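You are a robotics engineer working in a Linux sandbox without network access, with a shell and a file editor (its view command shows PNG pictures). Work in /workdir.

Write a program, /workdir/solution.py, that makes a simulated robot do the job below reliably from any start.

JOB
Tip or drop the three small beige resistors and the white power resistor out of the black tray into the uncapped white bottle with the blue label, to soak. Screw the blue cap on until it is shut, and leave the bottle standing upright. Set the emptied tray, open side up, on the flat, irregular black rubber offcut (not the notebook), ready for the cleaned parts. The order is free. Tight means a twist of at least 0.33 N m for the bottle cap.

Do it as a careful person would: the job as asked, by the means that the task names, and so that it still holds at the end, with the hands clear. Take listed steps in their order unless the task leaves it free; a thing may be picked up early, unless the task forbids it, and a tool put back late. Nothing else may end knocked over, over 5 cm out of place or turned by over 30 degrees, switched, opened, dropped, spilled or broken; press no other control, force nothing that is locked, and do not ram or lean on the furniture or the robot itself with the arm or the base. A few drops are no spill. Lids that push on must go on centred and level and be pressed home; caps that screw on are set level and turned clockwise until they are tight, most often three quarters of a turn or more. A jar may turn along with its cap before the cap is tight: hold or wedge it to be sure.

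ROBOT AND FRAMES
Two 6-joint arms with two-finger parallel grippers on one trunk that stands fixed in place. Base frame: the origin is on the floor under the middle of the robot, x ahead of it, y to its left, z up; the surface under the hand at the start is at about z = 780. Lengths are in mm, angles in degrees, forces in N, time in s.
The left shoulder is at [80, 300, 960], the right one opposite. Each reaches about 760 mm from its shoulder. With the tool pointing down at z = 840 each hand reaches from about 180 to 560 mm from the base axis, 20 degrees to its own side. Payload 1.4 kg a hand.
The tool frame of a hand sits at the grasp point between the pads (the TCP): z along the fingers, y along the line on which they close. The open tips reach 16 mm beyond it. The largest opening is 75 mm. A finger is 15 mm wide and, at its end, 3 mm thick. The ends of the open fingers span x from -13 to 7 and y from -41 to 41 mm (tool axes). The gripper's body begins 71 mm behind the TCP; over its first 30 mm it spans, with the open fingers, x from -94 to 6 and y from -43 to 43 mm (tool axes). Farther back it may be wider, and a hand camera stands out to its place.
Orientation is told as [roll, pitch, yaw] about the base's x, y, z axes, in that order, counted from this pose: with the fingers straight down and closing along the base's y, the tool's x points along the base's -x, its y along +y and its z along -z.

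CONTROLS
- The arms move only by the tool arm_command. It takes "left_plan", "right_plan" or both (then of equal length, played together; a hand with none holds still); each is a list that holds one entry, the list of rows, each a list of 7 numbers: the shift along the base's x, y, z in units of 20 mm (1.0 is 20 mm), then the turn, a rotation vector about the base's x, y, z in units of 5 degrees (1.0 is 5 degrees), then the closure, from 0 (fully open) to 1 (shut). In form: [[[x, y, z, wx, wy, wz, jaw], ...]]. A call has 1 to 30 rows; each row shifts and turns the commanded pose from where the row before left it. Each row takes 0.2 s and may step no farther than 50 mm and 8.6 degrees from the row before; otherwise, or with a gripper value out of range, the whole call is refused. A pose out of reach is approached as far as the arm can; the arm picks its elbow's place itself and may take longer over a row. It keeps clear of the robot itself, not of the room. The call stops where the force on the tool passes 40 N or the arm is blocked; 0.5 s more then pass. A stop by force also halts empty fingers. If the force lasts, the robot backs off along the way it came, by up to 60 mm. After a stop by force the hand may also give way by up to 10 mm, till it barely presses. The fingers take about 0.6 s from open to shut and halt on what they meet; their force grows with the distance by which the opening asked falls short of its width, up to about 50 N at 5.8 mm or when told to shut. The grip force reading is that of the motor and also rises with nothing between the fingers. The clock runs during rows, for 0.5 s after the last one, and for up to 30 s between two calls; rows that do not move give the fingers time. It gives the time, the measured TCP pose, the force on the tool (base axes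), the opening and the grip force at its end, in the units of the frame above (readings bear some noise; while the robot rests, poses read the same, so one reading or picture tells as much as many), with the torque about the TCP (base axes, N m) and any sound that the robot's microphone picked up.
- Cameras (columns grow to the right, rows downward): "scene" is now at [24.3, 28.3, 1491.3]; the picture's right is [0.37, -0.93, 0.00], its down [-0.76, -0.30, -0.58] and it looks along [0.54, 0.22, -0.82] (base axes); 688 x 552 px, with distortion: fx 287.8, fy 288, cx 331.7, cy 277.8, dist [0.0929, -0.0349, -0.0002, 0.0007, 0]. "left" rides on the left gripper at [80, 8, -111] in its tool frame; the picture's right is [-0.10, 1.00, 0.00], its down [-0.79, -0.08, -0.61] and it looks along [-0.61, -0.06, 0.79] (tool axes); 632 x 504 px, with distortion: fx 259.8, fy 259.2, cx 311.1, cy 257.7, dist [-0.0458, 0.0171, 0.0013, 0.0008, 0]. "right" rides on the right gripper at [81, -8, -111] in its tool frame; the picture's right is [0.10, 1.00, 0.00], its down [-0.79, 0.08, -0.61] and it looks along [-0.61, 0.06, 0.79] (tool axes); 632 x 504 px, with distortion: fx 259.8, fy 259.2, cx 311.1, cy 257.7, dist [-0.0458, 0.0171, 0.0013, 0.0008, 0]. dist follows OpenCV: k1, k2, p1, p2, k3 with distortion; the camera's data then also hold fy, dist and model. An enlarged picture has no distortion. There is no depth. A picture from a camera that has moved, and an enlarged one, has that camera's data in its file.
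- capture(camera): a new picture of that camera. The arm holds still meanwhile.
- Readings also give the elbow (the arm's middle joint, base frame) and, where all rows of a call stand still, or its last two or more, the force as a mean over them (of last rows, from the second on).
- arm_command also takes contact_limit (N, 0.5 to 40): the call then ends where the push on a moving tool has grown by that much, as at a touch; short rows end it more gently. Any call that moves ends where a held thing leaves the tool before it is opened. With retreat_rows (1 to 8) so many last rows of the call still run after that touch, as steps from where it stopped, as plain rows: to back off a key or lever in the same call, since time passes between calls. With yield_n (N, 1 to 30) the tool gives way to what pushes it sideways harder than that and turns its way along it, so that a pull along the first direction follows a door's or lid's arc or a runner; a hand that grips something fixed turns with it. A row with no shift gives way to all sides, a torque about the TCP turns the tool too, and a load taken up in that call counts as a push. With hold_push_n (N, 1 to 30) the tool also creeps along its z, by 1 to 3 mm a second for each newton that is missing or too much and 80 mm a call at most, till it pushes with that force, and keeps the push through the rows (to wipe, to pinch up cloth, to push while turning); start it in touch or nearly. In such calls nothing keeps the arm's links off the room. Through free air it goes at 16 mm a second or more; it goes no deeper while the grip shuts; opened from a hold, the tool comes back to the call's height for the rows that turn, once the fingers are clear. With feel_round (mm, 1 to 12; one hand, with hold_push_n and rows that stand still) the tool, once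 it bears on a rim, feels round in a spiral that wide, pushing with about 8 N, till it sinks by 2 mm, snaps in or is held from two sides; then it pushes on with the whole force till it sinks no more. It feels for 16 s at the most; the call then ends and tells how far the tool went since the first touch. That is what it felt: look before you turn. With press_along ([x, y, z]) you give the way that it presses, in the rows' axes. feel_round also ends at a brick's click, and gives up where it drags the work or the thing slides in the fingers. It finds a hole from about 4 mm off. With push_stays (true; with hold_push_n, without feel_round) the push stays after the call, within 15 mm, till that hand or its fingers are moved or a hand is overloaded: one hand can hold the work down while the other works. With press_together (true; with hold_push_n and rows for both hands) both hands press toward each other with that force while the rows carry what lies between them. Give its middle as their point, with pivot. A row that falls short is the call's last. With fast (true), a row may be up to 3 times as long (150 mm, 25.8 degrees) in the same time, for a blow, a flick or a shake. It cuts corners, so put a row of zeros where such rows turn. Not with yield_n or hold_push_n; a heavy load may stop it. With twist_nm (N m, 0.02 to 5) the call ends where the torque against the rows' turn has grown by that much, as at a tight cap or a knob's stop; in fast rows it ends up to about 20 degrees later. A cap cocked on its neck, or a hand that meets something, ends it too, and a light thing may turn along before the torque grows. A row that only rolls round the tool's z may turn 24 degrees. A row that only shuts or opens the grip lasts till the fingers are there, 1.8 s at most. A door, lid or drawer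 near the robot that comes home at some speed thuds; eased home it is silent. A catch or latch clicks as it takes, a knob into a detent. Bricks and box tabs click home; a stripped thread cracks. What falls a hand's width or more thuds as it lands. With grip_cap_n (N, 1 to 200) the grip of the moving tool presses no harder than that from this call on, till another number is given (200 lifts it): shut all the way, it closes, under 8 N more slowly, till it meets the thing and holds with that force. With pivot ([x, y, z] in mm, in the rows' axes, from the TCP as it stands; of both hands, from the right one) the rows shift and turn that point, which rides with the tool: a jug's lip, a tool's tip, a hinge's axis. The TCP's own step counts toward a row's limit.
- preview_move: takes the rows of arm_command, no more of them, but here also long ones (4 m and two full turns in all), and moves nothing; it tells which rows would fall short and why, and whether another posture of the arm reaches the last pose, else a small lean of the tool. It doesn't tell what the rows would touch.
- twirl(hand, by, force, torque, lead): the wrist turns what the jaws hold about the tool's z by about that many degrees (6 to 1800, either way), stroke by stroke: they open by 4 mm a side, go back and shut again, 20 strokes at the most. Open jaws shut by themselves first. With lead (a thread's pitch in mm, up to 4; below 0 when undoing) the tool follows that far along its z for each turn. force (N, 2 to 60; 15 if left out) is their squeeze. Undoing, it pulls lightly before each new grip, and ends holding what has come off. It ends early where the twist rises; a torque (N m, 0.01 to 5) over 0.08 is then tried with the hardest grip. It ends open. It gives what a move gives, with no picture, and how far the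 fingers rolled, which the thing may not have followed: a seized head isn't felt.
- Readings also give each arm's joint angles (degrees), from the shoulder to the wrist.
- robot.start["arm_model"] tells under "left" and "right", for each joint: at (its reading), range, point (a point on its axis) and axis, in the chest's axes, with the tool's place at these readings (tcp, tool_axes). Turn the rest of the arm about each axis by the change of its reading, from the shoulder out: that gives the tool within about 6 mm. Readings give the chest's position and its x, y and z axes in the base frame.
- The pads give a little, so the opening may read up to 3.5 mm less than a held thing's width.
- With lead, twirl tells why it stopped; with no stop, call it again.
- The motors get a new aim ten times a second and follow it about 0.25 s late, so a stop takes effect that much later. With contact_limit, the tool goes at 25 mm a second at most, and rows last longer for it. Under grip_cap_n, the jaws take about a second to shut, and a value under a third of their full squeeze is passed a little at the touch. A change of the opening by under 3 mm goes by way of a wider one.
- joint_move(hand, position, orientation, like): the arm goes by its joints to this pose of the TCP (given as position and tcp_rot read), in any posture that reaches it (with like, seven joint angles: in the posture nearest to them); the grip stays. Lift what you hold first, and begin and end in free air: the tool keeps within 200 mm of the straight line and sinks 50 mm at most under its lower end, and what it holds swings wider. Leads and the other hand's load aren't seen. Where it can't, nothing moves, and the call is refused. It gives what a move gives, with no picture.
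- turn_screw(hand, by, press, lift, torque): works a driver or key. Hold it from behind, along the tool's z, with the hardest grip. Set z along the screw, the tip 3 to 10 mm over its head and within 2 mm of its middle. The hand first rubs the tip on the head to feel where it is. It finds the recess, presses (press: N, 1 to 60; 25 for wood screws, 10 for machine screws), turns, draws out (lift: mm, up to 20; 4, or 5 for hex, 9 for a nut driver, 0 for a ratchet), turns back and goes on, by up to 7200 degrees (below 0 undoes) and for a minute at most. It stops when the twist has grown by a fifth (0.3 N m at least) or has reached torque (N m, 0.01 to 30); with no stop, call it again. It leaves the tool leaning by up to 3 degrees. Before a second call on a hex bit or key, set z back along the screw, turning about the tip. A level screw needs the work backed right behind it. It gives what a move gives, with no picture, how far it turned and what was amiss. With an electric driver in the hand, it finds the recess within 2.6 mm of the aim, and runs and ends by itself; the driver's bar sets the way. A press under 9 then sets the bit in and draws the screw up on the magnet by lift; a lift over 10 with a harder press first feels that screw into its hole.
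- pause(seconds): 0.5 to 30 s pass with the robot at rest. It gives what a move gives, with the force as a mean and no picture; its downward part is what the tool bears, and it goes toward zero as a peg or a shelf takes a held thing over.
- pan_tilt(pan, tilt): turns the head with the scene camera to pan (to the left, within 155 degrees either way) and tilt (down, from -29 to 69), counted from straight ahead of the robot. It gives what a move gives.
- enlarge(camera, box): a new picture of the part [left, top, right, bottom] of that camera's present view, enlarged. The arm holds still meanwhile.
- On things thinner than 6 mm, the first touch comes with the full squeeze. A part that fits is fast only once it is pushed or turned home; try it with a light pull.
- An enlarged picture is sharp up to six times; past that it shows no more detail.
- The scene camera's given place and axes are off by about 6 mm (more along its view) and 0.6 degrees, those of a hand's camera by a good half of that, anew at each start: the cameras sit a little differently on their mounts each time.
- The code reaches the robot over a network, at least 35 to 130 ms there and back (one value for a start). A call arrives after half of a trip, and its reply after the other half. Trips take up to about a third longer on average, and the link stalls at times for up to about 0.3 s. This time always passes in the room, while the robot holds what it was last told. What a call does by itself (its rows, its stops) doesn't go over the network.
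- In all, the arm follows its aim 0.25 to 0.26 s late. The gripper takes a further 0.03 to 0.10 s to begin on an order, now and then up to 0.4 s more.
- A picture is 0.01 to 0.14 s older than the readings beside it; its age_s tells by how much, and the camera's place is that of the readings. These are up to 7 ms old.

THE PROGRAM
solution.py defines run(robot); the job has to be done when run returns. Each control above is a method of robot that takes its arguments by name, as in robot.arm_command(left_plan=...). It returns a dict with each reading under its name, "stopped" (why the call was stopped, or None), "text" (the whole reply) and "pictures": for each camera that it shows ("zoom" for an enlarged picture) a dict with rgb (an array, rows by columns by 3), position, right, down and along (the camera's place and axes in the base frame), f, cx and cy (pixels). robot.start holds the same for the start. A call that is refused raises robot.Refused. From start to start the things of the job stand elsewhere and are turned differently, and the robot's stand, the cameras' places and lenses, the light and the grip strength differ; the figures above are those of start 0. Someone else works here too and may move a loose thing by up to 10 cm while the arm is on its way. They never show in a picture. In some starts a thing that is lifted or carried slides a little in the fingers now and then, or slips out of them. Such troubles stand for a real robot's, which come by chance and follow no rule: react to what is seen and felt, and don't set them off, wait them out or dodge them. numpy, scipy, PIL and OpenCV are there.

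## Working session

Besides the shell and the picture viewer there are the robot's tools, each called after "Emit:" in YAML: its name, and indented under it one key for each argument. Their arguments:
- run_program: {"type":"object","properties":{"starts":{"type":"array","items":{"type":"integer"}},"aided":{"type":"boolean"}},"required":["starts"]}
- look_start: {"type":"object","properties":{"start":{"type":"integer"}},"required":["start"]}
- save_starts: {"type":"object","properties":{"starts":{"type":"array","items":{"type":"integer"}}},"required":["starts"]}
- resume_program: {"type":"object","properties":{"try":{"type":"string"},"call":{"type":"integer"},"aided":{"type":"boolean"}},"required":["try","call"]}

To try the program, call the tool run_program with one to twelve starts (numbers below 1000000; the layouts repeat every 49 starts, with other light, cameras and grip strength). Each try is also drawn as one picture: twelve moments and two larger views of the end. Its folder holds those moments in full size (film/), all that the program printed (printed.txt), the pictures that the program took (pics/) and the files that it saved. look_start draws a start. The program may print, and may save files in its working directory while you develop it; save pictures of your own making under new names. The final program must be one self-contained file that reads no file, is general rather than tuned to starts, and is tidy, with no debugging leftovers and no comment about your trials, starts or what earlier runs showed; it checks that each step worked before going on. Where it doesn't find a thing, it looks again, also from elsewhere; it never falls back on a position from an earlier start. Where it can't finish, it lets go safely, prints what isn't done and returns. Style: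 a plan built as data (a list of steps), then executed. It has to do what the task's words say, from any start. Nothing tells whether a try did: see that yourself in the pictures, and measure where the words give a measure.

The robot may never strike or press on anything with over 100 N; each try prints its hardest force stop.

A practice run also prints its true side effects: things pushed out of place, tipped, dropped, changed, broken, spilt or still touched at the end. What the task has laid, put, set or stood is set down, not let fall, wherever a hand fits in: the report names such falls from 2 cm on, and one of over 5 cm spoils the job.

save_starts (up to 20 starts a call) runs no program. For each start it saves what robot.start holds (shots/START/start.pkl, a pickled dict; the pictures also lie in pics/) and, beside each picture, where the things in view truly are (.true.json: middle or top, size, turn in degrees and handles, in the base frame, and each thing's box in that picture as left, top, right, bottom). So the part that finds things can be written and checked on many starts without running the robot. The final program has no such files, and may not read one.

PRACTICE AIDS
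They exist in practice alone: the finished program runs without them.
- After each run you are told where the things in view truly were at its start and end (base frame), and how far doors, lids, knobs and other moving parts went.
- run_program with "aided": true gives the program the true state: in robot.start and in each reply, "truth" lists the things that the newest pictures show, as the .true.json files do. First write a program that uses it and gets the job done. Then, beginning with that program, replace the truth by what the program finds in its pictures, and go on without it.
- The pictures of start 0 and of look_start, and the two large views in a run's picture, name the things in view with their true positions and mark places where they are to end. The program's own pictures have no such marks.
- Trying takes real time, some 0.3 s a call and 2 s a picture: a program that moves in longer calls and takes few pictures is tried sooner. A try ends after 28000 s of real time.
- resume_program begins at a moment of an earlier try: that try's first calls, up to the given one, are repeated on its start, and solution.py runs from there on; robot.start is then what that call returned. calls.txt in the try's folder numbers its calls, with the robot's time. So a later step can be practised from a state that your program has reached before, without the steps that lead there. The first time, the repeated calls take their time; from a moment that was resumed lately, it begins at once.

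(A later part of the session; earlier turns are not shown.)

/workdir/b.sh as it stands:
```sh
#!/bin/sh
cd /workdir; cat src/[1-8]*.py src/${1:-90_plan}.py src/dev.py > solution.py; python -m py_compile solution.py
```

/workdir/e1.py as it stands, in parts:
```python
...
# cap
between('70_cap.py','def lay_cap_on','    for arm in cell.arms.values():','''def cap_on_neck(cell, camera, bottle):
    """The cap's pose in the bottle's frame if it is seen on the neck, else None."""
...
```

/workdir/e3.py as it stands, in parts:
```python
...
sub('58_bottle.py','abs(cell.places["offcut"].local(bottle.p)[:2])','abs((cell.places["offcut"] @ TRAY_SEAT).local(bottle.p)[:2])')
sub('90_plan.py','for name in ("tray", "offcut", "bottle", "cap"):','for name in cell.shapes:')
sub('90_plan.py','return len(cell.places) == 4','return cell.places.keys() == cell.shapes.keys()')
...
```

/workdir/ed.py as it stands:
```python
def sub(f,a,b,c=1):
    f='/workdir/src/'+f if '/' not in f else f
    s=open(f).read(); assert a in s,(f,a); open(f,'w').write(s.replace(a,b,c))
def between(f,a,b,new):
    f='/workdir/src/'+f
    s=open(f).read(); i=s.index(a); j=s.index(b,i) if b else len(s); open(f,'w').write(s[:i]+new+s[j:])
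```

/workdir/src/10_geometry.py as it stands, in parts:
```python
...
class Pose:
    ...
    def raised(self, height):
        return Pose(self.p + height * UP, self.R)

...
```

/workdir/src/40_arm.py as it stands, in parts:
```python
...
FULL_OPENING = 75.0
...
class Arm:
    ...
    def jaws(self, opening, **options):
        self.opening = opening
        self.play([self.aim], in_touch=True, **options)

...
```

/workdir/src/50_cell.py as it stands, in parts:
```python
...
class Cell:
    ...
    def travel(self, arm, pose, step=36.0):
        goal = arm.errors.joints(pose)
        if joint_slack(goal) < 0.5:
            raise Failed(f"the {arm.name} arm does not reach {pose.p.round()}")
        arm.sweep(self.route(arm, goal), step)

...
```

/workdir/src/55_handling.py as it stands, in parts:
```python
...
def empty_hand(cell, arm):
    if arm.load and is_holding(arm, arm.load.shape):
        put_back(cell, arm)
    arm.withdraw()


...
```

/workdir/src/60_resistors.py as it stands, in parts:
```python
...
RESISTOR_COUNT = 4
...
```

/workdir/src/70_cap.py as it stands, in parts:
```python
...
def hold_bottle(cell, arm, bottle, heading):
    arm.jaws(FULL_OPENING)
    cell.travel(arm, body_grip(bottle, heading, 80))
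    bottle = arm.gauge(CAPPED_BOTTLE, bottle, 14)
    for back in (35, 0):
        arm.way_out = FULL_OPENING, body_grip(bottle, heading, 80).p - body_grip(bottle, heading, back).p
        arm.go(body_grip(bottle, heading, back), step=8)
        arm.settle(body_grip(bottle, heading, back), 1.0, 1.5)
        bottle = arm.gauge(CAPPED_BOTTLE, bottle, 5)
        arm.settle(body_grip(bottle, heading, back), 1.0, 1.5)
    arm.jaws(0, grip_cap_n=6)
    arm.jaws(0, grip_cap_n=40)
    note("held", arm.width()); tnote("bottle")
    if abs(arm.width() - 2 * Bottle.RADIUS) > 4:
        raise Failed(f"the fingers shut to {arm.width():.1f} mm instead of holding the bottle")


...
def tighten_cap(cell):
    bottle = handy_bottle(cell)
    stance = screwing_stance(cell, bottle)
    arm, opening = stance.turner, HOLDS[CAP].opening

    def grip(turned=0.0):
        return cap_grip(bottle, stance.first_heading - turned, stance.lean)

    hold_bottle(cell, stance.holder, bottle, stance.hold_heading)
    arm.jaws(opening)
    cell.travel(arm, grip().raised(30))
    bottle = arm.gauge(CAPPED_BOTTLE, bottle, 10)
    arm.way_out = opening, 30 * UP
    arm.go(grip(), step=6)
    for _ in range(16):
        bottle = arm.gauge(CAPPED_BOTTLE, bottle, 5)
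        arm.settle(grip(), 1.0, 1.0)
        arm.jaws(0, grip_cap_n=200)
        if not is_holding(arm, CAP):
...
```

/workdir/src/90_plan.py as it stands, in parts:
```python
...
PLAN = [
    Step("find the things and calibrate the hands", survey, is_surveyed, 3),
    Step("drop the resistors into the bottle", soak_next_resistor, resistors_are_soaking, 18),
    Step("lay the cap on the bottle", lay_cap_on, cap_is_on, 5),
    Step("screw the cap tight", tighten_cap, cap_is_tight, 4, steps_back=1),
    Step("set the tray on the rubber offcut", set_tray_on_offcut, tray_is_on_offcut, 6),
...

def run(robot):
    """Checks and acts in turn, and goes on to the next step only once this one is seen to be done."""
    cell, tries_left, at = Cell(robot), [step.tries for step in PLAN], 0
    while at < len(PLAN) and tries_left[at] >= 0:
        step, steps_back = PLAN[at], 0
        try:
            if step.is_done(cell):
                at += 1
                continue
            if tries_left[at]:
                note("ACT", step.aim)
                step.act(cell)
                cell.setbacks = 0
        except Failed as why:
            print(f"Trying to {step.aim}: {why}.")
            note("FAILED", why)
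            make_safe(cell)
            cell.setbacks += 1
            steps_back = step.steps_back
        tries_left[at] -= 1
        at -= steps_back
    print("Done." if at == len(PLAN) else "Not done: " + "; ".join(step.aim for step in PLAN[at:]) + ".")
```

```bash
cd /workdir && cat src/40_arm.py src/50_cell.py
```

```text
# ---------------------------------------------------------------- the robot

FULL_OPENING = 75.0
TIP_Z = 16.0
PAD_MIDDLE = np.array([-2.5, 0.0, 11.0])
TIP_CORNER = np.array([5.2, 1.8, TIP_Z])  # a fingertip's foremost point in its camera; y counts from the pad
FINGER = np.array([[x, y, z] for z, xs, ys in [(16.6, (6, -10.5), (-0.3, 4.0)), (0, (8, -14), (-0.3, 9)),
                                               (-58, (9, -84), (-0.3, 31))] for x in xs for y in ys])
GRIPPER_BODY = np.array([[x, y, z] for x in (8, -96) for y in (-70, 70) for z in (-66, -101)])
FINGER_BALLS = np.array([[-3, 2, 9, 7], [-4, 3, -5, 10], [-8, 5, -22, 15], [-12, 12, -45, 20],
                         [-35, 8, -38, 16], [-62, 12, -60, 22], [-35, 12, -62, 22]], float)
HAND_BALLS = np.array([[-18, 25, -84, 27], [-18, -25, -84, 27], [-70, 25, -84, 27], [-70, -25, -84, 27],
                       [-48, 0, -120, 40], [-44, 0, -166, 42], [-90, 0, -166, 40],
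                       [87, 0, -120, 19], [50, 0, -125, 14], [15, 0, -125, 14]], float)
FRICTION_LAG = np.array([0.17, 0.6, 0.33, 0.24, 0.18, 0.25])
DROOP_LIMIT = np.array([1.0, 3.0, 3.0, 3.0, 1.5, 1.5])
JOINT_SCATTER, BLOCKED_STRAIN = 0.15, 2.5
JOINT_CHOICES = np.array(list(np.ndindex(*[2] * 6)))[1:]


def eased(count, ramp):
    """Shares of a way at which the rows end, slower at both ends."""
    pace = np.minimum(ramp, np.minimum(np.arange(1, count + 1), np.arange(count, 0, -1)))
    return np.cumsum(pace) / pace.sum()


def balls_at(hand, q, opening):
    """Balls that fill the fingers (first), the hand and the arm: centres for each posture, and radii."""
    links = links_at(hand, np.atleast_2d(q))
    finger = FINGER_BALLS + [0, opening / 2, 0, 0]
    balls = np.vstack([finger, finger * [1, -1, 1, 1], HAND_BALLS])
    on_hand = links.p[:, None] + balls[:, :3] @ links.R.transpose(0, 2, 1)
    on_arm = np.stack([links.pitch + share * (links.elbow - links.pitch) for share in np.linspace(0, 1, 5)], 1)
    return np.concatenate([on_hand, on_arm], 1), np.r_[balls[:, 3], [55.0] * 5]


def gap_to_arm(points, hand, pose, opening):
    centres, radii = balls_at(hand, joints_for(hand, pose), opening)
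    return (np.linalg.norm(points[..., None, :] - centres[0], axis=-1) - radii).min(-1)


def gap_to_plate(points):
    return np.linalg.norm((abs(points - PLATE_MIDDLE) - PLATE_HALF).clip(0), axis=-1)


def fingertip_in(view, tip):
    """The pixel of the dark finger's foremost point; the view and the tip are given in the tool's frame."""
    grey = blur(view.rgb.mean(-1), 0.8)
    middle = view.project(tip)
    near = cv2.circle(np.zeros(grey.shape, np.uint8), middle.astype(int).tolist(), 75, 1, -1) > 0
    finger, behind = np.percentile(grey[near], [2, 50])
    if behind < 1.6 * finger + 15:
        return None
    pixels = max(blobs(near & (grey < (finger + behind) / 2), 1), key=len)[:, ::-1]
    rays = view.rays(pixels)
    lead = view.focal[0] * np.arctan2(rays[:, 0], rays[:, 2])
    apex = pixels[lead > lead.max() - 2].mean(0)
    pointed = 120 < np.sum(lead > lead.max() - 20) < 650
    return apex if pointed and np.linalg.norm(apex - middle) < 62 else None


class Rig:
    """The robot with its latest readings and its head camera."""

    def __init__(self, robot):
        self.robot = robot
        self.state = dict(robot.start)
        self.lenses = {name: View(picture) for name, picture in robot.start.get("pictures", {}).items()}

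    def call(self, control, **arguments):
        try:
            reply = getattr(self.robot, control)(**arguments)
        except self.robot.Refused as refusal:
            raise Failed(f"{control} was refused: {refusal}") from refusal
        self.state.update(reply)
        return reply

    def wait(self, seconds):
        return self.call("pause", seconds=seconds)

    def capture(self, camera):
        self.lenses[camera] = View(self.call("capture", camera=camera)["pictures"][camera])
        return self.lenses[camera]

    def enlarge(self, camera, pixels):
        """An enlarged picture that takes in these pixels of the camera's view."""
        size = self.lenses[camera].size
        low, high = np.clip([pixels.min(0), pixels.max(0)], 0, size)
        half = size / 2 * np.clip(((high - low) / size).max(), 1 / 6, 0.8)
        middle = np.clip((low + high) / 2, half, size - half)
        box = [int(edge) for edge in np.r_[middle - half, middle + half]]
        return View(self.call("enlarge", camera=camera, box=box)["pictures"]["zoom"])


class Arm:
    """One arm, moved in true poses; `aim` is its commanded pose as the robot itself reckons it."""

    def __init__(self, rig, name):
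        self.rig, self.name = rig, name
        self.errors = ArmErrors(name)
        self.aim, self.aim_known = self.reading(), True
        self.opening = min(self.width(), FULL_OPENING)
        self.droop = np.zeros(6)
        self.mount = None
        self.load = self.gripped_as = self.taken_at = self.way_out = None

    def reads(self, what):
        return np.array(self.rig.state[f"{self.name}_{what}"], float)

    def reading(self):
        turned = Rotation.from_euler("xyz", self.reads("tcp_rot"), degrees=True).as_matrix()
        return Pose(self.reads("position"), turned @ TOOL_DOWN)

    def pose(self):
        return self.errors.true(self.reading())

    def posture(self):
        return joints_for(self.name, self.aim)

    def angles(self):
        return joints_for(self.name, self.reading())

    def width(self):
        return float(self.reads("gripper_width"))

    def slack(self, *poses):
        """The least angle that any joint has left at these poses."""
        return min(joint_slack(self.errors.joints(pose, rounds=0)) for pose in poses)

    def play(self, aims, in_touch=False, **options):
        """Runs through the aims; tells why the robot stopped early, or None. Free moves show how the joints droop."""
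        closure, rows = float(np.clip(1 - self.opening / FULL_OPENING, 0, 1)), []
        before, late_aim = self.angles(), joints_for(self.name, [self.aim, *aims][-5:][0])
        for aim in aims:
            row = self.aim.way_to(aim) / np.repeat([20, 5], 3)
            parts = int(max(np.linalg.norm(row[:3]) / 2.4, np.linalg.norm(row[3:]) / 1.68)) + 1
            rows += [[*(row / parts).tolist(), closure]] * parts
            self.aim = aim
        for first in range(0, len(rows), 30):
            reply = self.rig.call("arm_command", **{f"{self.name}_plan": [rows[first:first + 30]]}, **options)
            why = reply["stopped"] or ("it fell short" if "out of reach" in reply["text"] else None)
            if why:
                self.aim, self.aim_known = self.reading(), False
                return why
        sense = np.sign(self.posture() - late_aim)
        moved = ((self.angles() - before) * sense > 0.2) & (not in_touch)
        if moved.any() and not self.aim_known:
            self.aim, self.aim_known = pose_at(self.name, self.angles() + self.droop + moved * sense * FRICTION_LAG), True
        droop = np.clip(self.posture() - self.angles() - sense * FRICTION_LAG, -DROOP_LIMIT, DROOP_LIMIT)
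        self.droop += 0.6 * (droop - self.droop) * moved
        return None

    def must_play(self, aims, **options):
        why = self.play(aims, **options)
        if why:
            raise Failed(f"the {self.name} hand was stopped: {why}")

    def aims_for(self, poses):
        """Aims that take the tool through true poses: each moving joint is led by its lag."""
        aim, at, aims = self.posture(), self.angles(), []
        for q in map(self.errors.joints, poses):
            moving = abs(q - at) > 0.15
            aim, at = np.where(moving, q + self.droop + np.sign(q - at) * FRICTION_LAG, aim), np.where(moving, q, at)
            aims.append(pose_at(self.name, aim))
        return aims

    def go(self, pose, step=12.0, **options):
        """Moves in a straight line and slows down at its end."""
        start = self.pose()
        way = start.way_to(pose)
        count = int(max(np.linalg.norm(way[:3]), 3 * np.linalg.norm(way[3:])) / step) + 3
        if self.slack(pose) < 1.5:
            raise Failed(f"the {self.name} arm does not reach {pose.p.round()}")
        self.must_play(self.aims_for([start.part_way(pose, share) for share in eased(count, 3)]), **options)
        note("   go", self.pose().way_to(pose))

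    def sweep(self, postures, step=36.0):
        """Moves through joint postures, easing in and out."""
        corners = [self.posture(), *postures]
        q = np.vstack([np.linspace(a, b, 40) for a, b in zip(corners, corners[1:])])
        links = links_at(self.name, q)
        rows = np.max([np.linalg.norm(np.diff(links.p, axis=0), axis=1) / step,
                       np.linalg.norm(turn_between(links.R[:-1], links.R[1:]), axis=1) / 7.5,
                       abs(np.diff(q, axis=0)).max(1) / 8.0], 0)
        along = np.r_[0, np.cumsum(rows + 1e-9)]
        marks = eased(int(along[-1]) + 5, 5) * along[-1]
        self.must_play([pose_at(self.name, at) for at in np.array([np.interp(marks, along, j) for j in q.T]).T])

    def settle(self, pose, across, height):
        """Trims the tool onto a pose. Every joint that moves adds scatter, so it moves only those that pay."""
        weights = 1 / np.array([across, across, height, 1.2, 1.2, 1.2])
        for good_enough in np.linspace(1.2, 2.4, 6):
            q, way = self.angles(), self.pose().way_to(pose) * weights
            strain = self.posture() - self.droop - q
            note("   settle", way / weights)
            if np.linalg.norm(way) < good_enough or abs(strain).max() > BLOCKED_STRAIN:
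                return
            levers = np.array([pose_at(self.name, q).way_to(pose_at(self.name, q + one)) for one in np.eye(6)]) * weights
            trims = np.array([np.linalg.pinv((levers * moving[:, None]).T) @ way * moving for moving in JOINT_CHOICES])
            left = ((trims @ levers - way) ** 2).sum(1) + JOINT_CHOICES @ ((JOINT_SCATTER * levers) ** 2).sum(1)
            trim = trims[left.argmin()]
            sense = np.sign(trim)
            slack = (0.8 * FRICTION_LAG - sense * strain).clip(0, 2 * FRICTION_LAG)
            self.must_play([pose_at(self.name, self.posture() + 0.9 * trim + sense * slack)])

    def jaws(self, opening, **options):
        self.opening = opening
        self.play([self.aim], in_touch=True, **options)

    def withdraw(self):
        """Lets go and leaves the place of work the way it came."""
        if self.way_out:
            opening, shift = self.way_out
            self.jaws(opening)
            self.load = None
            self.must_play(self.aims_for([self.pose().moved(share * shift) for share in eased(8, 4)]))
            self.way_out = None

    def seen(self, view):
        """A picture of this hand's camera, put at its true pose and with the gripper marked."""
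        on_tool = view.placed(self.mount)
        finger = FINGER + [0, self.width() / 2, 0]
        for part in (finger, finger * [1, -1, 1], GRIPPER_BODY):
            on_tool.cover(part)
        return on_tool.placed(self.pose() @ self.mount)

    def close_up(self, points):
        lens = self.rig.lenses[self.name].placed(self.pose() @ self.mount)
        return self.seen(self.rig.enlarge(self.name, lens.project(points)))

    def gauge(self, shape, guess, doubt):
        """Where a thing stands as seen from this hand, whatever the errors of the arm."""
        self.rig.wait(0.8)
        view = self.close_up(surroundings(shape, guess, 5 + doubt))
        if self.load:
            view.cover(surroundings(self.load.shape, self.load_pose(), 1.5))
        fit = best_fit(view, shape, guess, [doubt] * 3 + [0.7, 0.7, 0 if shape.is_round else 3])
        note("   gauge", shape.name, guess.way_to(fit.pose), fit.support)
        keep(shape.name, view, fit=fit.pose, support=fit.support)
        if fit.support < shape.least_support:
            raise Failed(f"the {self.name} camera does not see the {shape.name} where it was")
        return fit.pose

    def load_pose(self):
        return self.pose() @ self.load.pose

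    def check_load(self):
        """Looks how the held thing now sits in the fingers; tells whether it was seen there."""
        shape, held = self.load
        view = self.close_up(surroundings(shape, self.load_pose(), 12)).placed(self.mount)
        if isinstance(shape, Resistor):
            fit = best_fit(view, shape, self.gripped_as, [2.5, 0.5, 2, 0.5, 5, 0.5], PAD_MIDDLE)
        else:
            fit = best_fit(view, shape, held, [4, 0.7, 4, 0.7, 8, 0.7], PAD_MIDDLE)
        note("   in hand", self.width(), fit.pose.p, held.way_to(fit.pose), fit.support)
        keep("held", view, fit=fit.pose, support=fit.support, shape=shape.name, anchor=self.gripped_as)
        if fit.support > shape.least_support:
            self.load = Thing(shape, fit.pose)
        return fit.support > shape.least_support

    def find_fingertips(self, stated):
        """The camera's mount that puts both fingertips where it sees them, or None against a dark background."""
        tips = (TIP_CORNER + [0, self.width() / 2, 0]) * [[1, -1, 1], [1, 1, 1]]
        view = self.rig.enlarge(self.name, self.rig.lenses[self.name].placed(stated).project(tips * [1, 1.5, 1])).placed(stated)
        keep("tips", view, hand=self.name, width=self.width())
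        found = [fingertip_in(view, tip) for tip in tips]
        if any(pixel is None for pixel in found):
            return None

        def mount(u):
            return stated.moved(6.0 * u[:3], 0.35 * u[3:])

        fit = least_squares(lambda u: np.r_[(view.placed(mount(u)).project(tips) - found).ravel() / 0.5, u], np.zeros(6))
        note("tips", self.name, fit.x, fit.cost)
        return mount(fit.x) if fit.cost < 12 else None
# ---------------------------------------------------------------- looking and getting about

HEAD = dict(pan=-10, tilt=60)
TILES = [(200, -500), (430, -330), (430, 0), (430, 330), (660, -330), (660, 0), (660, 330)]
WORK_MIDDLE = np.array([450.0, 0.0, BENCH_Z])
TUCKED = np.array([0.0, 0.0, 85.0, 60.0, 90.0, 0.0])
PARKED = np.array([-95.0, -10.0, 90.0, 40.0, 90.0, 0.0])
FACING_WALL = np.array([0.0, -10.0, 90.0, 30.0, 90.0, 0.0])


def swung(posture, swing):
    return np.r_[swing, posture[1:]]


class Cell:
    """The robot at its bench: what it knows of the things there, and how it sees and moves among them."""

    def __init__(self, robot):
        self.rig = Rig(robot)
        self.arms = {name: Arm(self.rig, name) for name in SIDE}
        self.bench = None
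        self.head_error = 0.0
        self.shapes = {"tray": TRAY, "bottle": BOTTLE, "cap": CAP, "offcut": OFFCUT}
        self.places = {}
        self.bottle_home = None
        self.loose, self.soaking = [], 0
        self.cap_seated = self.cap_tight = False
        self.setbacks = 0

    def choose(self, choices):
        """The best of the choices, which each begin with their merit; after setbacks, others get their turn."""
        luck = np.random.default_rng(self.setbacks).normal(size=len(choices)) * min(1.5 * self.setbacks, 5)
        return choices[np.argmax([choice[0] for choice in choices] + luck)][1:]

    def other(self, arm):
        return self.arms["left" if arm.name == "right" else "right"]

    def nearest_arms(self, point):
        return sorted(self.arms.values(), key=lambda arm: apart(arm_base(arm.name), point))

    def clearance(self, arm, postures):
        """The room that the arm has left at each posture: to the low things, the bottle and the robot itself."""
        centres, radii = balls_at(arm.name, postures, arm.width())
        other = self.other(arm)
        gaps = [centres[..., 2] - BENCH_Z - TRAY_HEIGHT - 15, gap_to_plate(centres),
                gap_to_arm(centres, other.name, other.pose(), other.width())]
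        if "bottle" in self.places:
            gaps.append(BOTTLE.gap(self.places["bottle"].local(centres)))
        return (np.min(gaps, 0) - radii).min(1)

    def route(self, arm, goal):
        """Postures that lead to the goal with room to spare; tries ever wider detours."""
        start, draw = arm.posture(), np.random.default_rng(1)
        best, least = None, np.inf
        for k in range(250):
            size = min(k / 60, 1.5)
            detours = size * (draw.normal(size=(2, 6)) * [8, 12, 12, 15, 5, 10] + [0, -16, 0, 8, 0, 0])
            corners = [start, start + detours[0], goal + detours[1], goal]
            q = np.vstack([np.linspace(a, b, n) for a, b, n in zip(corners, corners[1:], (10, 40, 10))])
            if k and min(map(joint_slack, corners[1:3])) < 3:
                continue
            q += arm.errors.joint_errors(q, arm.errors.values)
            room = self.clearance(arm, q)
            gone = np.r_[0, np.cumsum(np.linalg.norm(np.diff(links_at(arm.name, q).p, axis=0), axis=1))]
            wanted = np.minimum(35, np.minimum(room[0] + 0.2 * gone, room[-1] + 0.2 * (gone[-1] - gone)) - 3)
            if (wanted - room).max() < least:
                best, least = corners[1:], (wanted - room).max()
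            if least <= 0:
                break
        note("   route", arm.name, k, least, goal)
        if least > 12:
            raise Failed(f"the {arm.name} arm has no free way to where it is needed")
        return best

    def travel(self, arm, pose, step=36.0):
        goal = arm.errors.joints(pose)
        if joint_slack(goal) < 0.5:
            raise Failed(f"the {arm.name} arm does not reach {pose.p.round()}")
        arm.sweep(self.route(arm, goal), step)

    def park(self, arm):
        if abs(arm.posture() - PARKED).max() > 5:
            arm.sweep([*self.route(arm, swung(TUCKED, arm.posture()[0])), PARKED])

    def park_both(self):
        for arm in self.arms.values():
            self.park(arm)

    def wide_view(self, camera):
        """A camera's whole view at its true pose; a hand's camera also teaches the arm its errors."""
        if camera == "scene":
            view = self.rig.capture(camera)
            return keep("scene", view.placed(view.pose.raised(-self.head_error)))
        arm = self.arms[camera]
        self.rig.wait(0.8)
        view = arm.seen(self.rig.capture(camera))
        fixed = self.bench.fix(view, 25, [[0, 0, 0]]) if arm.errors.samples else None
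        fixed = fixed or self.bench.fix(view, 65, [swing * UP for swing in (0, 3.5, -3.5, 7, -7)])
        if fixed:
            note("   fix", camera, arm.pose().way_to(fixed.pose @ arm.mount.inverse()))
            arm.errors.learn(arm.reading(), fixed.pose @ arm.mount.inverse())
        else:
            note("   NO FIX")
        return keep("wide", fixed or view, tool=arm.pose(), reading=arm.reading(), hand=camera, fixed=bool(fixed))

    def close_view(self, camera, points):
        if camera != "scene":
            return self.arms[camera].close_up(points)
        lens = self.rig.lenses[camera]
        view = self.rig.enlarge(camera, lens.placed(lens.pose.raised(-self.head_error)).project(points))
        return view.placed(view.pose.raised(-self.head_error))

    def last_place(self, name):
        return self.places.get(name, self.places.get("bottle", Pose(WORK_MIDDLE)))

    def standing(self, margin):
        """The corners of each known thing that stands up from the bench."""
        return [surroundings(self.shapes[name], pose, margin) for name, pose in self.places.items() if name != "offcut"]

    def touches_offcut(self, shape, pose):
        offcut = self.places.get("offcut")
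        return bool(offcut) and (self.bench.patch(offcut.at(OFFCUT.corners)) & self.bench.patch(pose.at(shape.corners))).any()

    def examine(self, camera, shape, guess, doubt, free_height=0.5):
        """The pose of a thing that rests within about `doubt` mm of the guess, or None."""
        view, tilt = self.close_view(camera, surroundings(shape, guess, 8 + doubt)), 0.4
        if shape is OFFCUT:
            view.covered |= ~self.bench.read(self.bench.top, view.on_level(np.indices(view.size).T, BENCH_Z))
            for corners in self.standing(4):
                view.cover(corners)
        elif shape.name == "bottle":
            free_height = 10.0 if camera == "scene" else 1.5
        elif self.touches_offcut(shape, guess):
            free_height, tilt = 3.0, 2.0
        pose, support = best_fit(view, shape, guess, [doubt, doubt, free_height, tilt, tilt, 0 if shape.is_round else 5])
        note("   examine", camera, shape.name, guess.way_to(pose), support)
        keep(shape.name, view, fit=pose, support=support, camera=camera)
        if shape.name == "bottle" and camera == "scene":
            pose = Pose(view.on_level(view.project(pose.at(100 * UP)), BENCH_Z + 100) - 100 * UP)
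        return pose if support > shape.least_support else None

    def guesses_in(self, view, name):
        guesses = guesses_for(self.shapes[name], view, self.bench)
        if self.shapes[name].is_round or name in self.places:
            guesses.sort(key=lambda each: apart(each.p, self.last_place(name).p))
        return guesses[:5]

    def guesses(self, camera, name):
        """Where a thing may be in a camera's present view; closer looks follow only when they are needed."""
        view, last = self.wide_view(camera), self.places.get(name)
        guesses = self.guesses_in(view, name)
        if last:
            guesses.insert(sum(apart(guess.p, last.p) < 60 for guess in guesses), last)
        yield from guesses
        if name == "tray" and "offcut" in self.places:
            middle = np.r_[self.places["offcut"].p[:2], BENCH_Z + OFFCUT_HEIGHT]
            yield from frame_guesses(view, middle, TRAY_HALF - 1.2, TRAY_HEIGHT, 2.0, 125)
        if self.shapes[name].is_round and camera == "scene":
            yield from self.guesses_in(self.close_view(camera, self.last_place(name).p + ring(280, 0)), name)

    def spot(self, camera, name, free_height=1.0):
        """Seeks a thing in all of a camera's present view, and notes its place."""
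        for guess in self.guesses(camera, name):
            pose = self.examine(camera, self.shapes[name], guess, 12, free_height)
            if pose:
                self.places[name] = pose
                return pose
        return None

    def lookouts(self, arm, target):
        """High poses from which a hand's camera sees the target and the bench around it."""
        base = arm_base(arm.name)
        heading = np.clip(bearing(target - base), -45, 45)
        return [Pose(base + radius * toward(heading + aside) + 40 * UP, tool(heading + turned, lean))
                for radius, aside, turned, lean in [(390, 0, 0, 15), (430, -18, 25, 25), (430, 18, -25, 25)]]

    def search(self, look, target):
        """Looks from the head, then from both hands around the target, till `look` gives something."""
        self.park_both()
        found = look("scene")
        for arm in self.nearest_arms(target):
            for lookout in self.lookouts(arm, target):
                if not found:
                    self.travel(arm, lookout)
                    found = look(arm.name)
            self.park(arm)
        return found

    def find(self, name):
        pose = self.search(partial(self.spot, name=name), self.last_place(name).p)
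        if pose is None:
            raise Failed(f"the {name} is not to be seen")
        note("found", name, pose)
        return pose

    def look_at(self, arm, shape, guess, doubt):
        self.wide_view(arm.name)
        pose = self.examine(arm.name, shape, guess, doubt)
        if pose is None:
            raise Failed(f"the {shape.name} is no longer seen where it was")
        return pose

    def clear_the_view(self):
        self.rig.call("pan_tilt", **HEAD)
        for arm in self.arms.values():
            arm.go(arm.pose().raised(95))
            arm.sweep([swung(TUCKED, arm.posture()[0]), PARKED])

    def bench_tiles(self):
        return [keep("map", self.close_view("scene", [x, y, BENCH_Z] + rounded_box(140, 185, 0, 1))) for x, y in TILES]

    def map_bench(self):
        """Maps the bench; the tray's known size tells how far the head camera's height is off."""
        self.wide_view("scene")
        tiles = self.bench_tiles()
        self.bench = Bench(tiles)
        tray = self.spot("scene", "tray", free_height=20)
        if tray:
            error = tray.p[2] - BENCH_Z
            self.head_error, self.places["tray"] = self.head_error + error, tray.raised(-error)
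            self.bench = Bench([tile.placed(tile.pose.raised(-error)) for tile in tiles])
        self.spot("scene", "bottle")

    def calibrate(self, name):
        """Finds where the hand's camera sits against its fingers, and a first measure of the arm's errors."""
        arm, mounts = self.arms[name], []
        for swing in (-45, -20, 0, 20, -70, -95):
            arm.sweep([swung(FACING_WALL, swing)])
            self.rig.wait(0.8)
            mount = arm.find_fingertips(arm.reading().inverse() @ self.rig.capture(name).pose)
            if mount and any(np.linalg.norm(mount.local(TIP_CORNER) - each.local(TIP_CORNER)) < 0.8 for each in mounts):
                arm.mount = mount
                break
            mounts += [mount] if mount else []
        else:
            raise Failed(f"the {name} camera does not make out its fingertips")
        target = min([each.p for each in self.places.values()] or [WORK_MIDDLE], key=lambda p: apart(p, arm_base(name)))
        for lookout in self.lookouts(arm, target):
            self.travel(arm, lookout)
            self.wide_view(name)
        self.park(arm)
        if not arm.errors.samples:
            raise Failed(f"the {name} camera does not recognise the bench")
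```

```bash
cd /workdir && cat src/55_handling.py src/58_bottle.py src/60_resistors.py src/80_tray.py
```

```text
# ---------------------------------------------------------------- taking, carrying and setting down

Hold = namedtuple("Hold", "grips width opening depth squeeze lift")
HEADINGS = np.arange(0, 360, 15)


def pinch(point, heading, lean, depth):
    """The tool's pose with its pads centred on a point and their lowest corner this deep below it."""
    R = tool(heading, lean)
    along = TIP_Z + (depth + (TIP_CORNER[0] - PAD_MIDDLE[0]) * R[2, 0]) / R[2, 2]
    return Pose(point - R @ [PAD_MIDDLE[0], 0, along], R)


def round_grips(height, leans, depth):
    return [pinch(height * UP, heading, lean, depth) for heading in HEADINGS for lean in leans]


def wall_grips():
    x, y = TRAY_HALF - TRAY_WALL / 2
    walls = [([along, side * y], 0) for along in (-48, -24, 0, 24, 48) for side in (-1, 1)] + [([-x, 0], 90), ([x, 0], 90)]
    return [pinch([*at, TRAY_FLOOR + 7], heading + flip, lean, 5.0)
            for at, heading in walls for flip in (0, 180) for lean in (0, 15, 28, 40)]


def resistor_grips(kind, off_middle, leans, tilts):
    """Grips across a lying resistor, leaning along it and tilted to its sides."""
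    return [Pose([0, 0, abs(tilt) / 12], about(0, tilt)) @ pinch(off_middle * toward(heading), heading, lean, kind.side / 2 - 2)
            for heading, lean, tilt in product((0, 180), leans, tilts)]


def feeding_grips(kind):
    """Steep grips that leave enough of a resistor sticking out, on the camera's side, to go into the bottle."""
    return resistor_grips(kind, max(18.5 - kind.body / 2, 0.5), (0, 7, 14), (0, -7, 7, -14, 14))


def resistor_hold(kind):
    return Hold(resistor_grips(kind, 0, (0, 20, 35), (0, -12, 12, -25, 25)), kind.side, kind.side + 11, 8, 40, 18)


def squared(held):
    """A resistor's pose in the tool's frame once its sides lie flat on the pads."""
    across = held.R[:, 1] * np.sign(held.R[1, 1])
    return Pose(held.p * [1, 0, 1], turn(np.degrees(np.cross(across, [0, 1, 0]))) @ held.R)


HOLDS = {
    TRAY: Hold(wall_grips(), TRAY_WALL, 17, 11, 200, 16),
    CAP: Hold(round_grips(CAP_HEIGHT / 2, (0, 10, 20, 30, 40), 5.3), 2 * CAP_RADIUS, 46, 14, 40, 18),
    BOTTLE: Hold(round_grips(Bottle.HEIGHT - 7, (15, 30, 45, 55), 8.5), 2 * Bottle.NECK, 44, 17, 40, 14),
    CAPPED_BOTTLE: Hold(round_grips(Bottle.HEIGHT - 4, (15, 30, 45, 55), 9.0), 2 * CAP_RADIUS, 46, 18, 40, 14),
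    SMALL_RESISTOR: resistor_hold(SMALL_RESISTOR),
    POWER_RESISTOR: resistor_hold(POWER_RESISTOR),
}


def ease(arm, poses, opening, bottle):
    """The lesser of the joints' slack (degrees) and the arm's room (mm) at these poses and over them."""
    poses = [pose.raised(height) for pose in poses for height in (0, 45)]
    slack = arm.slack(*poses)
    if slack < 0:
        return slack
    centres, radii = balls_at(arm.name, [joints_for(arm.name, pose) for pose in poses], opening)
    gaps = np.minimum(gap_to_plate(centres), BOTTLE.gap(bottle.local(centres)) if bottle else np.inf)
    return min(slack, (gaps - radii).min())


def finger_room(grip, opening, resistors):
    """How far the open fingertips stay from these resistors."""
    tips = grip.at([[x, side * (opening / 2 + y), 12] for x in (-10, -2, 6) for y in (-4, 4) for side in (-1, 1)])
    gaps = [np.linalg.norm((abs(pose.local(tips)[:, :2]) - [kind.length / 2, kind.side / 2]).clip(0), axis=1).min()
            for kind, pose in resistors]
    return min(gaps, default=np.inf)


def lean_of(pose):
    return angle_between(pose.R[:, 2], -UP)


def come_down(cell, arm, thing, grip):
    """Looks from close above and brings the open fingers down beside a thing; gives its pose as seen."""
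    (shape, pose), depth = thing, HOLDS[thing.shape].depth
    for _ in range(3):
        arm.go((pose @ grip).raised(depth + 6))
        arm.settle((pose @ grip).raised(depth + 6), 1.5, 2.0)
        pose = cell.look_at(arm, shape, pose, 4)
        arm.settle((pose @ grip).raised(depth + 6), 1.0, 2.0)
        arm.go((pose @ grip).raised(1.0), step=5)
        if arm.pose().p[2] - (pose @ grip).p[2] < depth - 3:
            arm.settle(pose @ grip, 1.0, 0.8)
        if np.linalg.norm(arm.pose().p - (pose @ grip).p) < 3:
            return pose
        note("AGAIN", arm.pose().way_to(pose @ grip))
    raise Failed(f"the fingers did not get down beside the {shape.name}")


def take(cell, arm, thing, grip):
    """Shuts the fingers on a thing, which centres and squares it; `grip` is the tool's pose on the thing."""
    (shape, pose), hold = thing, HOLDS[thing.shape]
    empty_hand(cell, arm)
    arm.jaws(hold.opening)
    cell.travel(arm, (pose @ grip).raised(hold.depth + 35))
    pose = cell.look_at(arm, shape, pose, 10)
    arm.way_out = hold.opening, 40 * UP
    pose = come_down(cell, arm, Thing(shape, pose), grip)
    arm.jaws(0, grip_cap_n=hold.squeeze)
    cell.rig.wait(0.5)
    note("gripped", shape.name, arm.width(), arm.reads("grip_force"), arm.pose().way_to(pose @ grip))
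    if not is_holding(arm, shape):
        raise Failed(f"the fingers shut to {arm.width():.1f} mm instead of holding the {shape.name}")
    held = arm.pose().inverse() @ pose
    held.p[1] = grip.inverse().p[1]
    arm.gripped_as = squared(held) if isinstance(shape, Resistor) else held
    arm.load, arm.taken_at = Thing(shape, arm.gripped_as), arm.pose()


def is_holding(arm, shape):
    width = HOLDS[shape].width
    return max(width - 3.5, 0.4) < arm.width() < width + 3


def lower_and_release(arm, pose):
    arm.go(pose.raised(4), step=6)
    arm.settle(pose.raised(4), 2.0, 1.5)
    arm.go(pose.raised(-0.5), step=3, in_touch=True)
    arm.withdraw()


def put_back(cell, arm):
    """Sets a held thing down: on the spot if it is carried low, else where it was taken."""
    pose, origin = arm.pose(), arm.taken_at
    if pose.p[2] - origin.p[2] < 25:
        origin = pose.raised(origin.p[2] - pose.p[2])
    else:
        arm.go(pose.raised(20))
        cell.travel(arm, origin.raised(35), step=25)
    lower_and_release(arm, origin)


def empty_hand(cell, arm):
    if arm.load and is_holding(arm, arm.load.shape):
        put_back(cell, arm)
    arm.withdraw()


def carry(cell, thing, goals, resistors=()):
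    """Takes a thing, carries it low and straight to the handiest of the goals, and sets it down."""
    (shape, pose), hold = thing, HOLDS[thing.shape]
    bottle = None if shape.name == "bottle" else cell.places.get("bottle")
    choices = []
    for arm, grip in product(cell.arms.values(), hold.grips):
        if arm.slack(pose @ grip) > 5 and finger_room(pose @ grip, hold.opening, resistors) > 6:
            for goal in goals:
                way = [pose.part_way(goal, share) @ grip for share in np.linspace(0, 1, 5)]
                margin = ease(arm, way, hold.opening, bottle)
                effort = 0.15 * lean_of(grip) + 0.08 * np.linalg.norm(grip.p[:2]) + 0.01 * abs(pose.way_to(goal)[5])
                choices += [(min(margin, 20) - effort, arm, grip, goal)] * bool(margin > 5)
    if not choices:
        return False
    arm, grip, goal = cell.choose(choices)
    note("CARRY", shape.name, arm.name, grip, goal)
    take(cell, arm, thing, grip)
    lifted = arm.pose().raised(hold.lift)
    arm.go(lifted, step=5)
    arm.settle(lifted, 4.0, 2.0); tnote(shape.name)
    arm.check_load()
    start = arm.load_pose()
    way = start.way_to(goal.raised(hold.lift))
    shares = eased(int(max(np.linalg.norm(way[:3]) / 12, abs(way[5]) / 5)) + 5, 4)
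    arm.must_play(arm.aims_for([start.part_way(goal.raised(hold.lift), share) @ arm.load.pose.inverse() for share in shares]))
    cell.wide_view(arm.name)
    arm.check_load()
    arm.settle(goal.raised(hold.lift) @ arm.load.pose.inverse(), 2.0, 2.0)
    tnote(shape.name)
    lower_and_release(arm, goal @ arm.load.pose.inverse())
    tnote(shape.name, "bag")
    if shape.name in cell.places:
        cell.places[shape.name] = goal
    return True


def free_spots(cell, thing):
    """Poses on bare wood, nearest first, to which a thing can be carried low and straight."""
    shape, pose = thing
    view = keep("ground", cell.close_view("scene", pose.p + rounded_box(330, 330, 0, 1)))
    bare = morph(Bench([view]).wood, cv2.MORPH_CLOSE, 3) | cell.bench.behind(view, surroundings(shape, pose, 14))
    bare &= cell.bench.top
    if shape.name == "bottle":
        bare |= cell.bench.patch(cell.bottle_home.at(ring(Bottle.RADIUS + 22, 0)))
    for name in cell.places.keys() - {shape.name}:
        bare &= ~cell.bench.patch(cell.places[name].at(cell.shapes[name].corners))
    room = cv2.distanceTransform(bare.astype(np.uint8), cv2.DIST_L2, 3)
    rim = silhouette(shape.corners, 1e4 * UP, 10, ANY).points
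    foot = np.vstack([rim * share for share in (1, 0.7, 0.3)])

    def crowding(place, margin):
        return np.mean(cell.bench.read(room, place.at(foot)) < margin)

    shifts = level_grid([-300, -300], [51, 51], 0, 12).reshape(-1, 3)
    moves = product(shifts, [0] if shape.is_round else range(-90, 91, 30))
    for shift, yaw in sorted(moves, key=lambda move: np.linalg.norm(move[0]) + 0.6 * abs(move[1])):
        goal = Pose(pose.p + shift, about(2, pose.yaw + yaw))
        if crowding(goal, 12) == 0:
            on_the_way = max(crowding(pose.part_way(goal, share), 5) for share in np.linspace(0, 1, 10))
            if isinstance(shape, Resistor) or on_the_way <= crowding(pose, 5):
                yield goal


def relocate(cell, thing, suits, resistors=()):
    """Carries a thing to the nearest free spot that suits."""
    goals = islice(filter(suits, free_spots(cell, thing)), 40)
    if not any(carry(cell, thing, [goal], resistors) for goal in goals):
        raise Failed(f"there is no better place within reach for the {thing.shape.name}")


def line_up(arm, bottle, target, tolerance, load_in_view=True):
    """Looks and trims till the held thing is where `target` puts it over the bottle; gives the bottle as last seen."""
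    arm.go(target(bottle), step=7)
    for _ in range(7):
        bottle = arm.gauge(BOTTLE, bottle, 5)
        if load_in_view and not arm.check_load():
            raise Failed(f"the {arm.load.shape.name} is not seen between the fingers")
        off = arm.pose().way_to(target(bottle))
        note("   off", off); compare(arm, bottle)
        if np.linalg.norm(off[:2]) < tolerance and abs(off[2]) < 3:
            return bottle
        arm.settle(target(bottle), 0.6, 1.5)
    raise Failed(f"the {arm.load.shape.name} does not come to rest over the bottle's mouth")


# ---------------------------------------------------------------- the bottle's place

TRAY_SEAT = Pose([-8.0, 9.0, OFFCUT_HEIGHT + 1])  # where the offcut has most rubber under the tray


def reach_margin(hand, point, nearest, farthest):
    radius = apart(point, arm_base(hand))
    return min(radius - nearest, farthest - radius)


def bottle_margin(cell, bottle):
    """By how many mm the bottle's place suits the work of both hands and keeps off the other things."""
    pairs = [min(reach_margin(holder, bottle.p, 470, 700), reach_margin(turner, bottle.p, 270, 490))
             for holder, turner in (("left", "right"), ("right", "left"))]
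    margins = [max(pairs)]
    for name, distance in (("cap", 95), ("tray", 190)):
        if name in cell.places:
            margins.append(apart(cell.places[name].p, bottle.p) - distance)
    return min(*margins, margin_to_offcut(cell, bottle))


def margin_to_offcut(cell, bottle):
    out = abs((cell.places["offcut"] @ TRAY_SEAT).local(bottle.p)[:2]) - TRAY_HALF
    return np.linalg.norm(out.clip(0)) - Bottle.RADIUS - 25


def move_bottle(cell, suits):
    bottle = cell.places["bottle"]
    cell.bottle_home = cell.bottle_home or bottle
    relocate(cell, Thing(cell.shapes["bottle"], bottle), suits)


def handy_bottle(cell):
    """Finds the bottle; where it stands badly for the work, moves it first."""
    if bottle_margin(cell, cell.find("bottle")) < 0:
        move_bottle(cell, lambda goal: bottle_margin(cell, goal) > 14)
        cell.find("bottle")
    return cell.places["bottle"]


def bring_bottle_back(cell):
    move_bottle(cell, lambda goal: apart(goal.p, cell.bottle_home.p) < 28)


def bottle_is_back(cell):
    """The bottle stands upright, and near where it stood unless that place is needed for the tray."""
    bottle, home = cell.find("bottle"), cell.bottle_home
    return home is None or apart(bottle.p, home.p) < 42 or margin_to_offcut(cell, home) < -10


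# ---------------------------------------------------------------- the resistors

RESISTOR_COUNT = 4
FINGER_OVER_RIM = np.array([8.0, 0.0, -2.0])  # the point of a finger that comes nearest to the bottle


def changed_spots(cell, views, eye):
    """Middles of the specks on the bench that were not there when it was mapped, the plainest first."""
    now = Bench(views)
    specks = now.specks()
    change = np.minimum(*(np.linalg.norm(each, axis=-1) for each in (specks, specks - cell.bench.specks())))
    hidden = np.any([cell.bench.behind(eye, corners) for corners in cell.standing(3)], 0)
    in_both = morph(now.rgb.any(-1) & cell.bench.rgb.any(-1), cv2.MORPH_ERODE, 8)
    change = blur(change.clip(0, 0.3) * (cell.bench.top & in_both & ~hidden), 6)
    peaks = [tuple(peak[0]) for peak in blobs((change == cv2.dilate(change, disc(12))) & (change > 0.06), 1)]
    note('peaks', [(Bench.LOW + at, round(float(change[at]), 2)) for at in sorted(peaks, key=lambda at: -change[at])[:14]])
    return [np.r_[Bench.LOW + at, BENCH_Z] for at in sorted(peaks, key=lambda at: -change[at])]


def strays_seen(cell, camera):
    """A resistor beside the tray. The hands look only where the head can't: behind the things of the job."""
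    wide = cell.wide_view(camera)
    spots = changed_spots(cell, cell.bench_tiles() if camera == "scene" else [wide], wide)
    spots = [spot for spot in spots if min(apart(spot, arm_base(hand)) for hand in SIDE) < 700]
    if camera != "scene":
        unseen = np.any([cell.bench.behind(cell.rig.lenses["scene"], corners) for corners in cell.standing(35)], 0)
        spots = [spot for spot in spots if cell.bench.read(unseen, spot) and wide.sees(spot + ring(12, 0)).all()]
    for spot in spots[:10]:
        stray = resistor_near(keep("stray", cell.close_view(camera, spot + ring(55, 0)), spot=spot), spot, 28)
        if stray:
            return [stray]
    return []


def loose_resistors(cell):
    """The resistors in the tray or, once it is empty, beside it; missing ones are sought from all sides."""
    tray = cell.find("tray")
    found = resistors_in(keep("res", cell.close_view("scene", surroundings(TRAY, tray, 10))), tray)
    if found:
        return found
    bottle = cell.find("bottle")
    if cell.soaking >= RESISTOR_COUNT:
        return strays_seen(cell, "scene")
    return cell.search(partial(strays_seen, cell), bottle.p)


def lower_end(load):
    """The middle of the held resistor's end on the camera's side, and its axis, in the tool's frame."""
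    kind, held = load
    axis = held.R[:, 0] * np.sign(held.R[0, 0])
    return held.p + axis * kind.body / 2, axis


def over_mouth(load, heading, height, bottle):
    """The tool's pose that holds a resistor upright with its lower end this high over the mouth."""
    end, axis = lower_end(load)
    R = bottle.R @ tool(heading - bottle.yaw, 90) @ about(1, np.degrees(np.arctan2(axis[2], axis[0])))
    return Pose(bottle.at((Bottle.HEIGHT + height) * UP) - R @ end, R)


def mouth_approach(arm, load, bottle):
    """The joints' slack at the mouth and the heading, as straight from the shoulder as will do, that gives it."""
    headings = bearing(bottle.p - arm_base(arm.name)) + np.array([0, 15, -15, 30, -30, 45, -45])
    return max(((min(arm.slack(over_mouth(load, heading, 0, bottle)), 15), heading) for heading in headings),
               key=lambda approach: approach[0])


def picks(cell, resistor):
    """The arms and grips that can take a resistor into the bottle, each after its merit."""
    (kind, pose), bottle = resistor, cell.places["bottle"]
    for arm in cell.arms.values():
        if reach_margin(arm.name, bottle.p, 370, 750) > 0 and reach_margin(arm.name, pose.p, 165, 610) > 0:
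            for grip in feeding_grips(kind):
                margin = ease(arm, [pose @ grip], HOLDS[kind].opening, bottle)
                if margin > 7:
                    margin = min(margin, mouth_approach(arm, Thing(kind, squared(grip.inverse())), bottle)[0])
                if margin > 7:
                    yield margin - 0.4 * lean_of(grip), arm, grip


def can_pick(cell, resistors, least_merit=-np.inf):
    return all(any(merit > least_merit for merit, *_ in picks(cell, each)) for each in resistors)


def bring_within_reach(cell, resistors):
    """Moves the tray, or a resistor that lies beside it, to where a hand can pick."""
    tray, stray = cell.places["tray"], resistors[0]
    if (abs(tray.local(stray.pose.p)[:2]) > TRAY_HALF).any():
        relocate(cell, stray, lambda goal: can_pick(cell, [Thing(stray.shape, goal)], 9))
        return

    def suits(goal):
        return can_pick(cell, [Thing(kind, goal @ tray.inverse() @ pose) for kind, pose in resistors], 9)

    relocate(cell, Thing(TRAY, tray), suits, resistors)


def drop_into_bottle(cell, arm):
    bottle = cell.spot("scene", "bottle") or cell.places["bottle"]
    _, heading = mouth_approach(arm, arm.load, bottle)
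    end, axis = lower_end(arm.load)
    depth = np.clip((end - FINGER_OVER_RIM) @ axis - 2.5, 0, 5.5)

    def target(height, bottle):
        return over_mouth(arm.load, heading, height, bottle)

    waiting, back = target(35, bottle), toward(bearing(arm.pose().p - bottle.p))
    for distance in (150, 40):
        if arm.slack(waiting.moved(distance * back)) > 3:
            cell.travel(arm, waiting.moved(distance * back), step=25)
    if apart(arm.pose().p, waiting.p) > 70:
        cell.travel(arm, waiting, step=25)
    bottle = arm.gauge(BOTTLE, bottle, 10)
    for _ in range(3):
        bottle = line_up(arm, bottle, partial(target, 15), 2.5)
        bottle = line_up(arm, bottle, partial(target, 3), 1.0, load_in_view=False)
        arm.go(target(-depth, bottle), step=4, in_touch=True)
        bottle = arm.gauge(BOTTLE, bottle, 4)
        off = arm.pose().way_to(target(-depth, bottle))
        note("off in", off, arm.width(), depth); compare(arm, bottle)
        if not is_holding(arm, arm.load.shape):
            raise Failed(f"the {arm.load.shape.name} has left the fingers")
        if off[2] > -2.5 and np.linalg.norm(off[:2]) < 3.5:
            arm.withdraw()
            return
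    raise Failed(f"the {arm.load.shape.name} does not go into the bottle's mouth")


def soak_next_resistor(cell):
    """Drops one more resistor into the bottle, or makes it possible to."""
    handy_bottle(cell)
    if not can_pick(cell, cell.loose):
        bring_within_reach(cell, sorted(cell.loose, key=lambda each: can_pick(cell, [each])))
        return
    choices = []
    for resistor in cell.loose:
        others = [each for each in cell.loose if each is not resistor]
        for merit, arm, grip in picks(cell, resistor):
            room = finger_room(resistor.pose @ grip, HOLDS[resistor.shape].opening, others)
            choices.append((merit + 4 * min(room, 4), resistor, arm, grip))
    resistor, arm, grip = cell.choose(choices)
    note("PICK", arm.name, lean_of(grip), grip)
    take(cell, arm, resistor, grip)
    arm.go(arm.pose().raised(30), step=8)
    if not arm.check_load():
        raise Failed(f"the {resistor.shape.name} is not seen between the fingers")
    drop_into_bottle(cell, arm)
    cell.soaking += 1


def resistors_are_soaking(cell):
    cell.loose = loose_resistors(cell)
    note("LOOSE", [each.pose.p for each in cell.loose], cell.soaking)
    if not cell.loose and cell.soaking < RESISTOR_COUNT:
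        print(f"Only {cell.soaking} resistors were seen to go into the bottle, but no other is to be found.")
    return not cell.loose


# ---------------------------------------------------------------- the tray

def set_tray_on_offcut(cell):
    tray, bottle, seat = Thing(TRAY, cell.places["tray"]), cell.find("bottle"), cell.places["offcut"] @ TRAY_SEAT
    if margin_to_offcut(cell, bottle) < -10:
        move_bottle(cell, lambda goal: margin_to_offcut(cell, goal) > 14)
    elif not carry(cell, tray, [Pose(seat.p, about(2, seat.yaw + yaw)) for yaw in (0, 180)]):
        relocate(cell, tray, lambda goal: apart(goal.p, WORK_MIDDLE) < apart(tray.pose.p, WORK_MIDDLE) - 40)


def tray_is_on_offcut(cell):
    tray, seat = cell.find("tray"), cell.find("offcut") @ TRAY_SEAT
    note("   SEAT", seat.inverse() @ tray)
    return apart(tray.p, seat.p) < 10 and abs(wrap(tray.yaw - seat.yaw, 180)) < 10
```

```bash
cd /workdir && cp -r src old/src_ctx6 && python - <<'E'
from ed import *
sub('55_handling.py','''    empty_hand(cell, arm)
    arm.jaws(hold.opening)
''','''    open_hand(cell, arm, hold.opening)
''')
sub('55_handling.py','''def carry(cell, thing''','''def open_hand(cell, arm, opening):
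    empty_hand(cell, arm)
    arm.jaws(opening)


def carry(cell, thing''')
sub('70_cap.py','''    arm.jaws(FULL_OPENING)
    cell.travel''','''    open_hand(cell, arm, FULL_OPENING)
    cell.travel''')
sub('70_cap.py','''    arm.jaws(opening)
    cell.travel(arm, grip().raised(30))''','''    open_hand(cell, arm, opening)
    cell.travel(arm, grip().raised(30))''')
sub('60_resistors.py','''    if not cell.loose and cell.soaking < RESISTOR_COUNT:
        print(f"Only {cell.soaking} resistors were seen to go into the bottle, but no other is to be found.")
''','')
sub('90_plan.py','''    print("Done." if at == len(PLAN) else "Not done: " + "; ".join(step.aim for step in PLAN[at:]) + ".")
''','''    report(cell, [step.aim for step in PLAN[at:]])
''')
sub('90_plan.py','''def run(robot):''','''def report(cell, undone):
    if cell.soaking < RESISTOR_COUNT:
        undone.append(f"only {cell.soaking} of the {RESISTOR_COUNT} resistors were seen to go into the bottle")
    print("Not done: " + "; ".join(undone) + "." if undone else "Done.")


def run(robot):''')
E
./b.sh && python -c "import solution"
```

```text
(no output)
```

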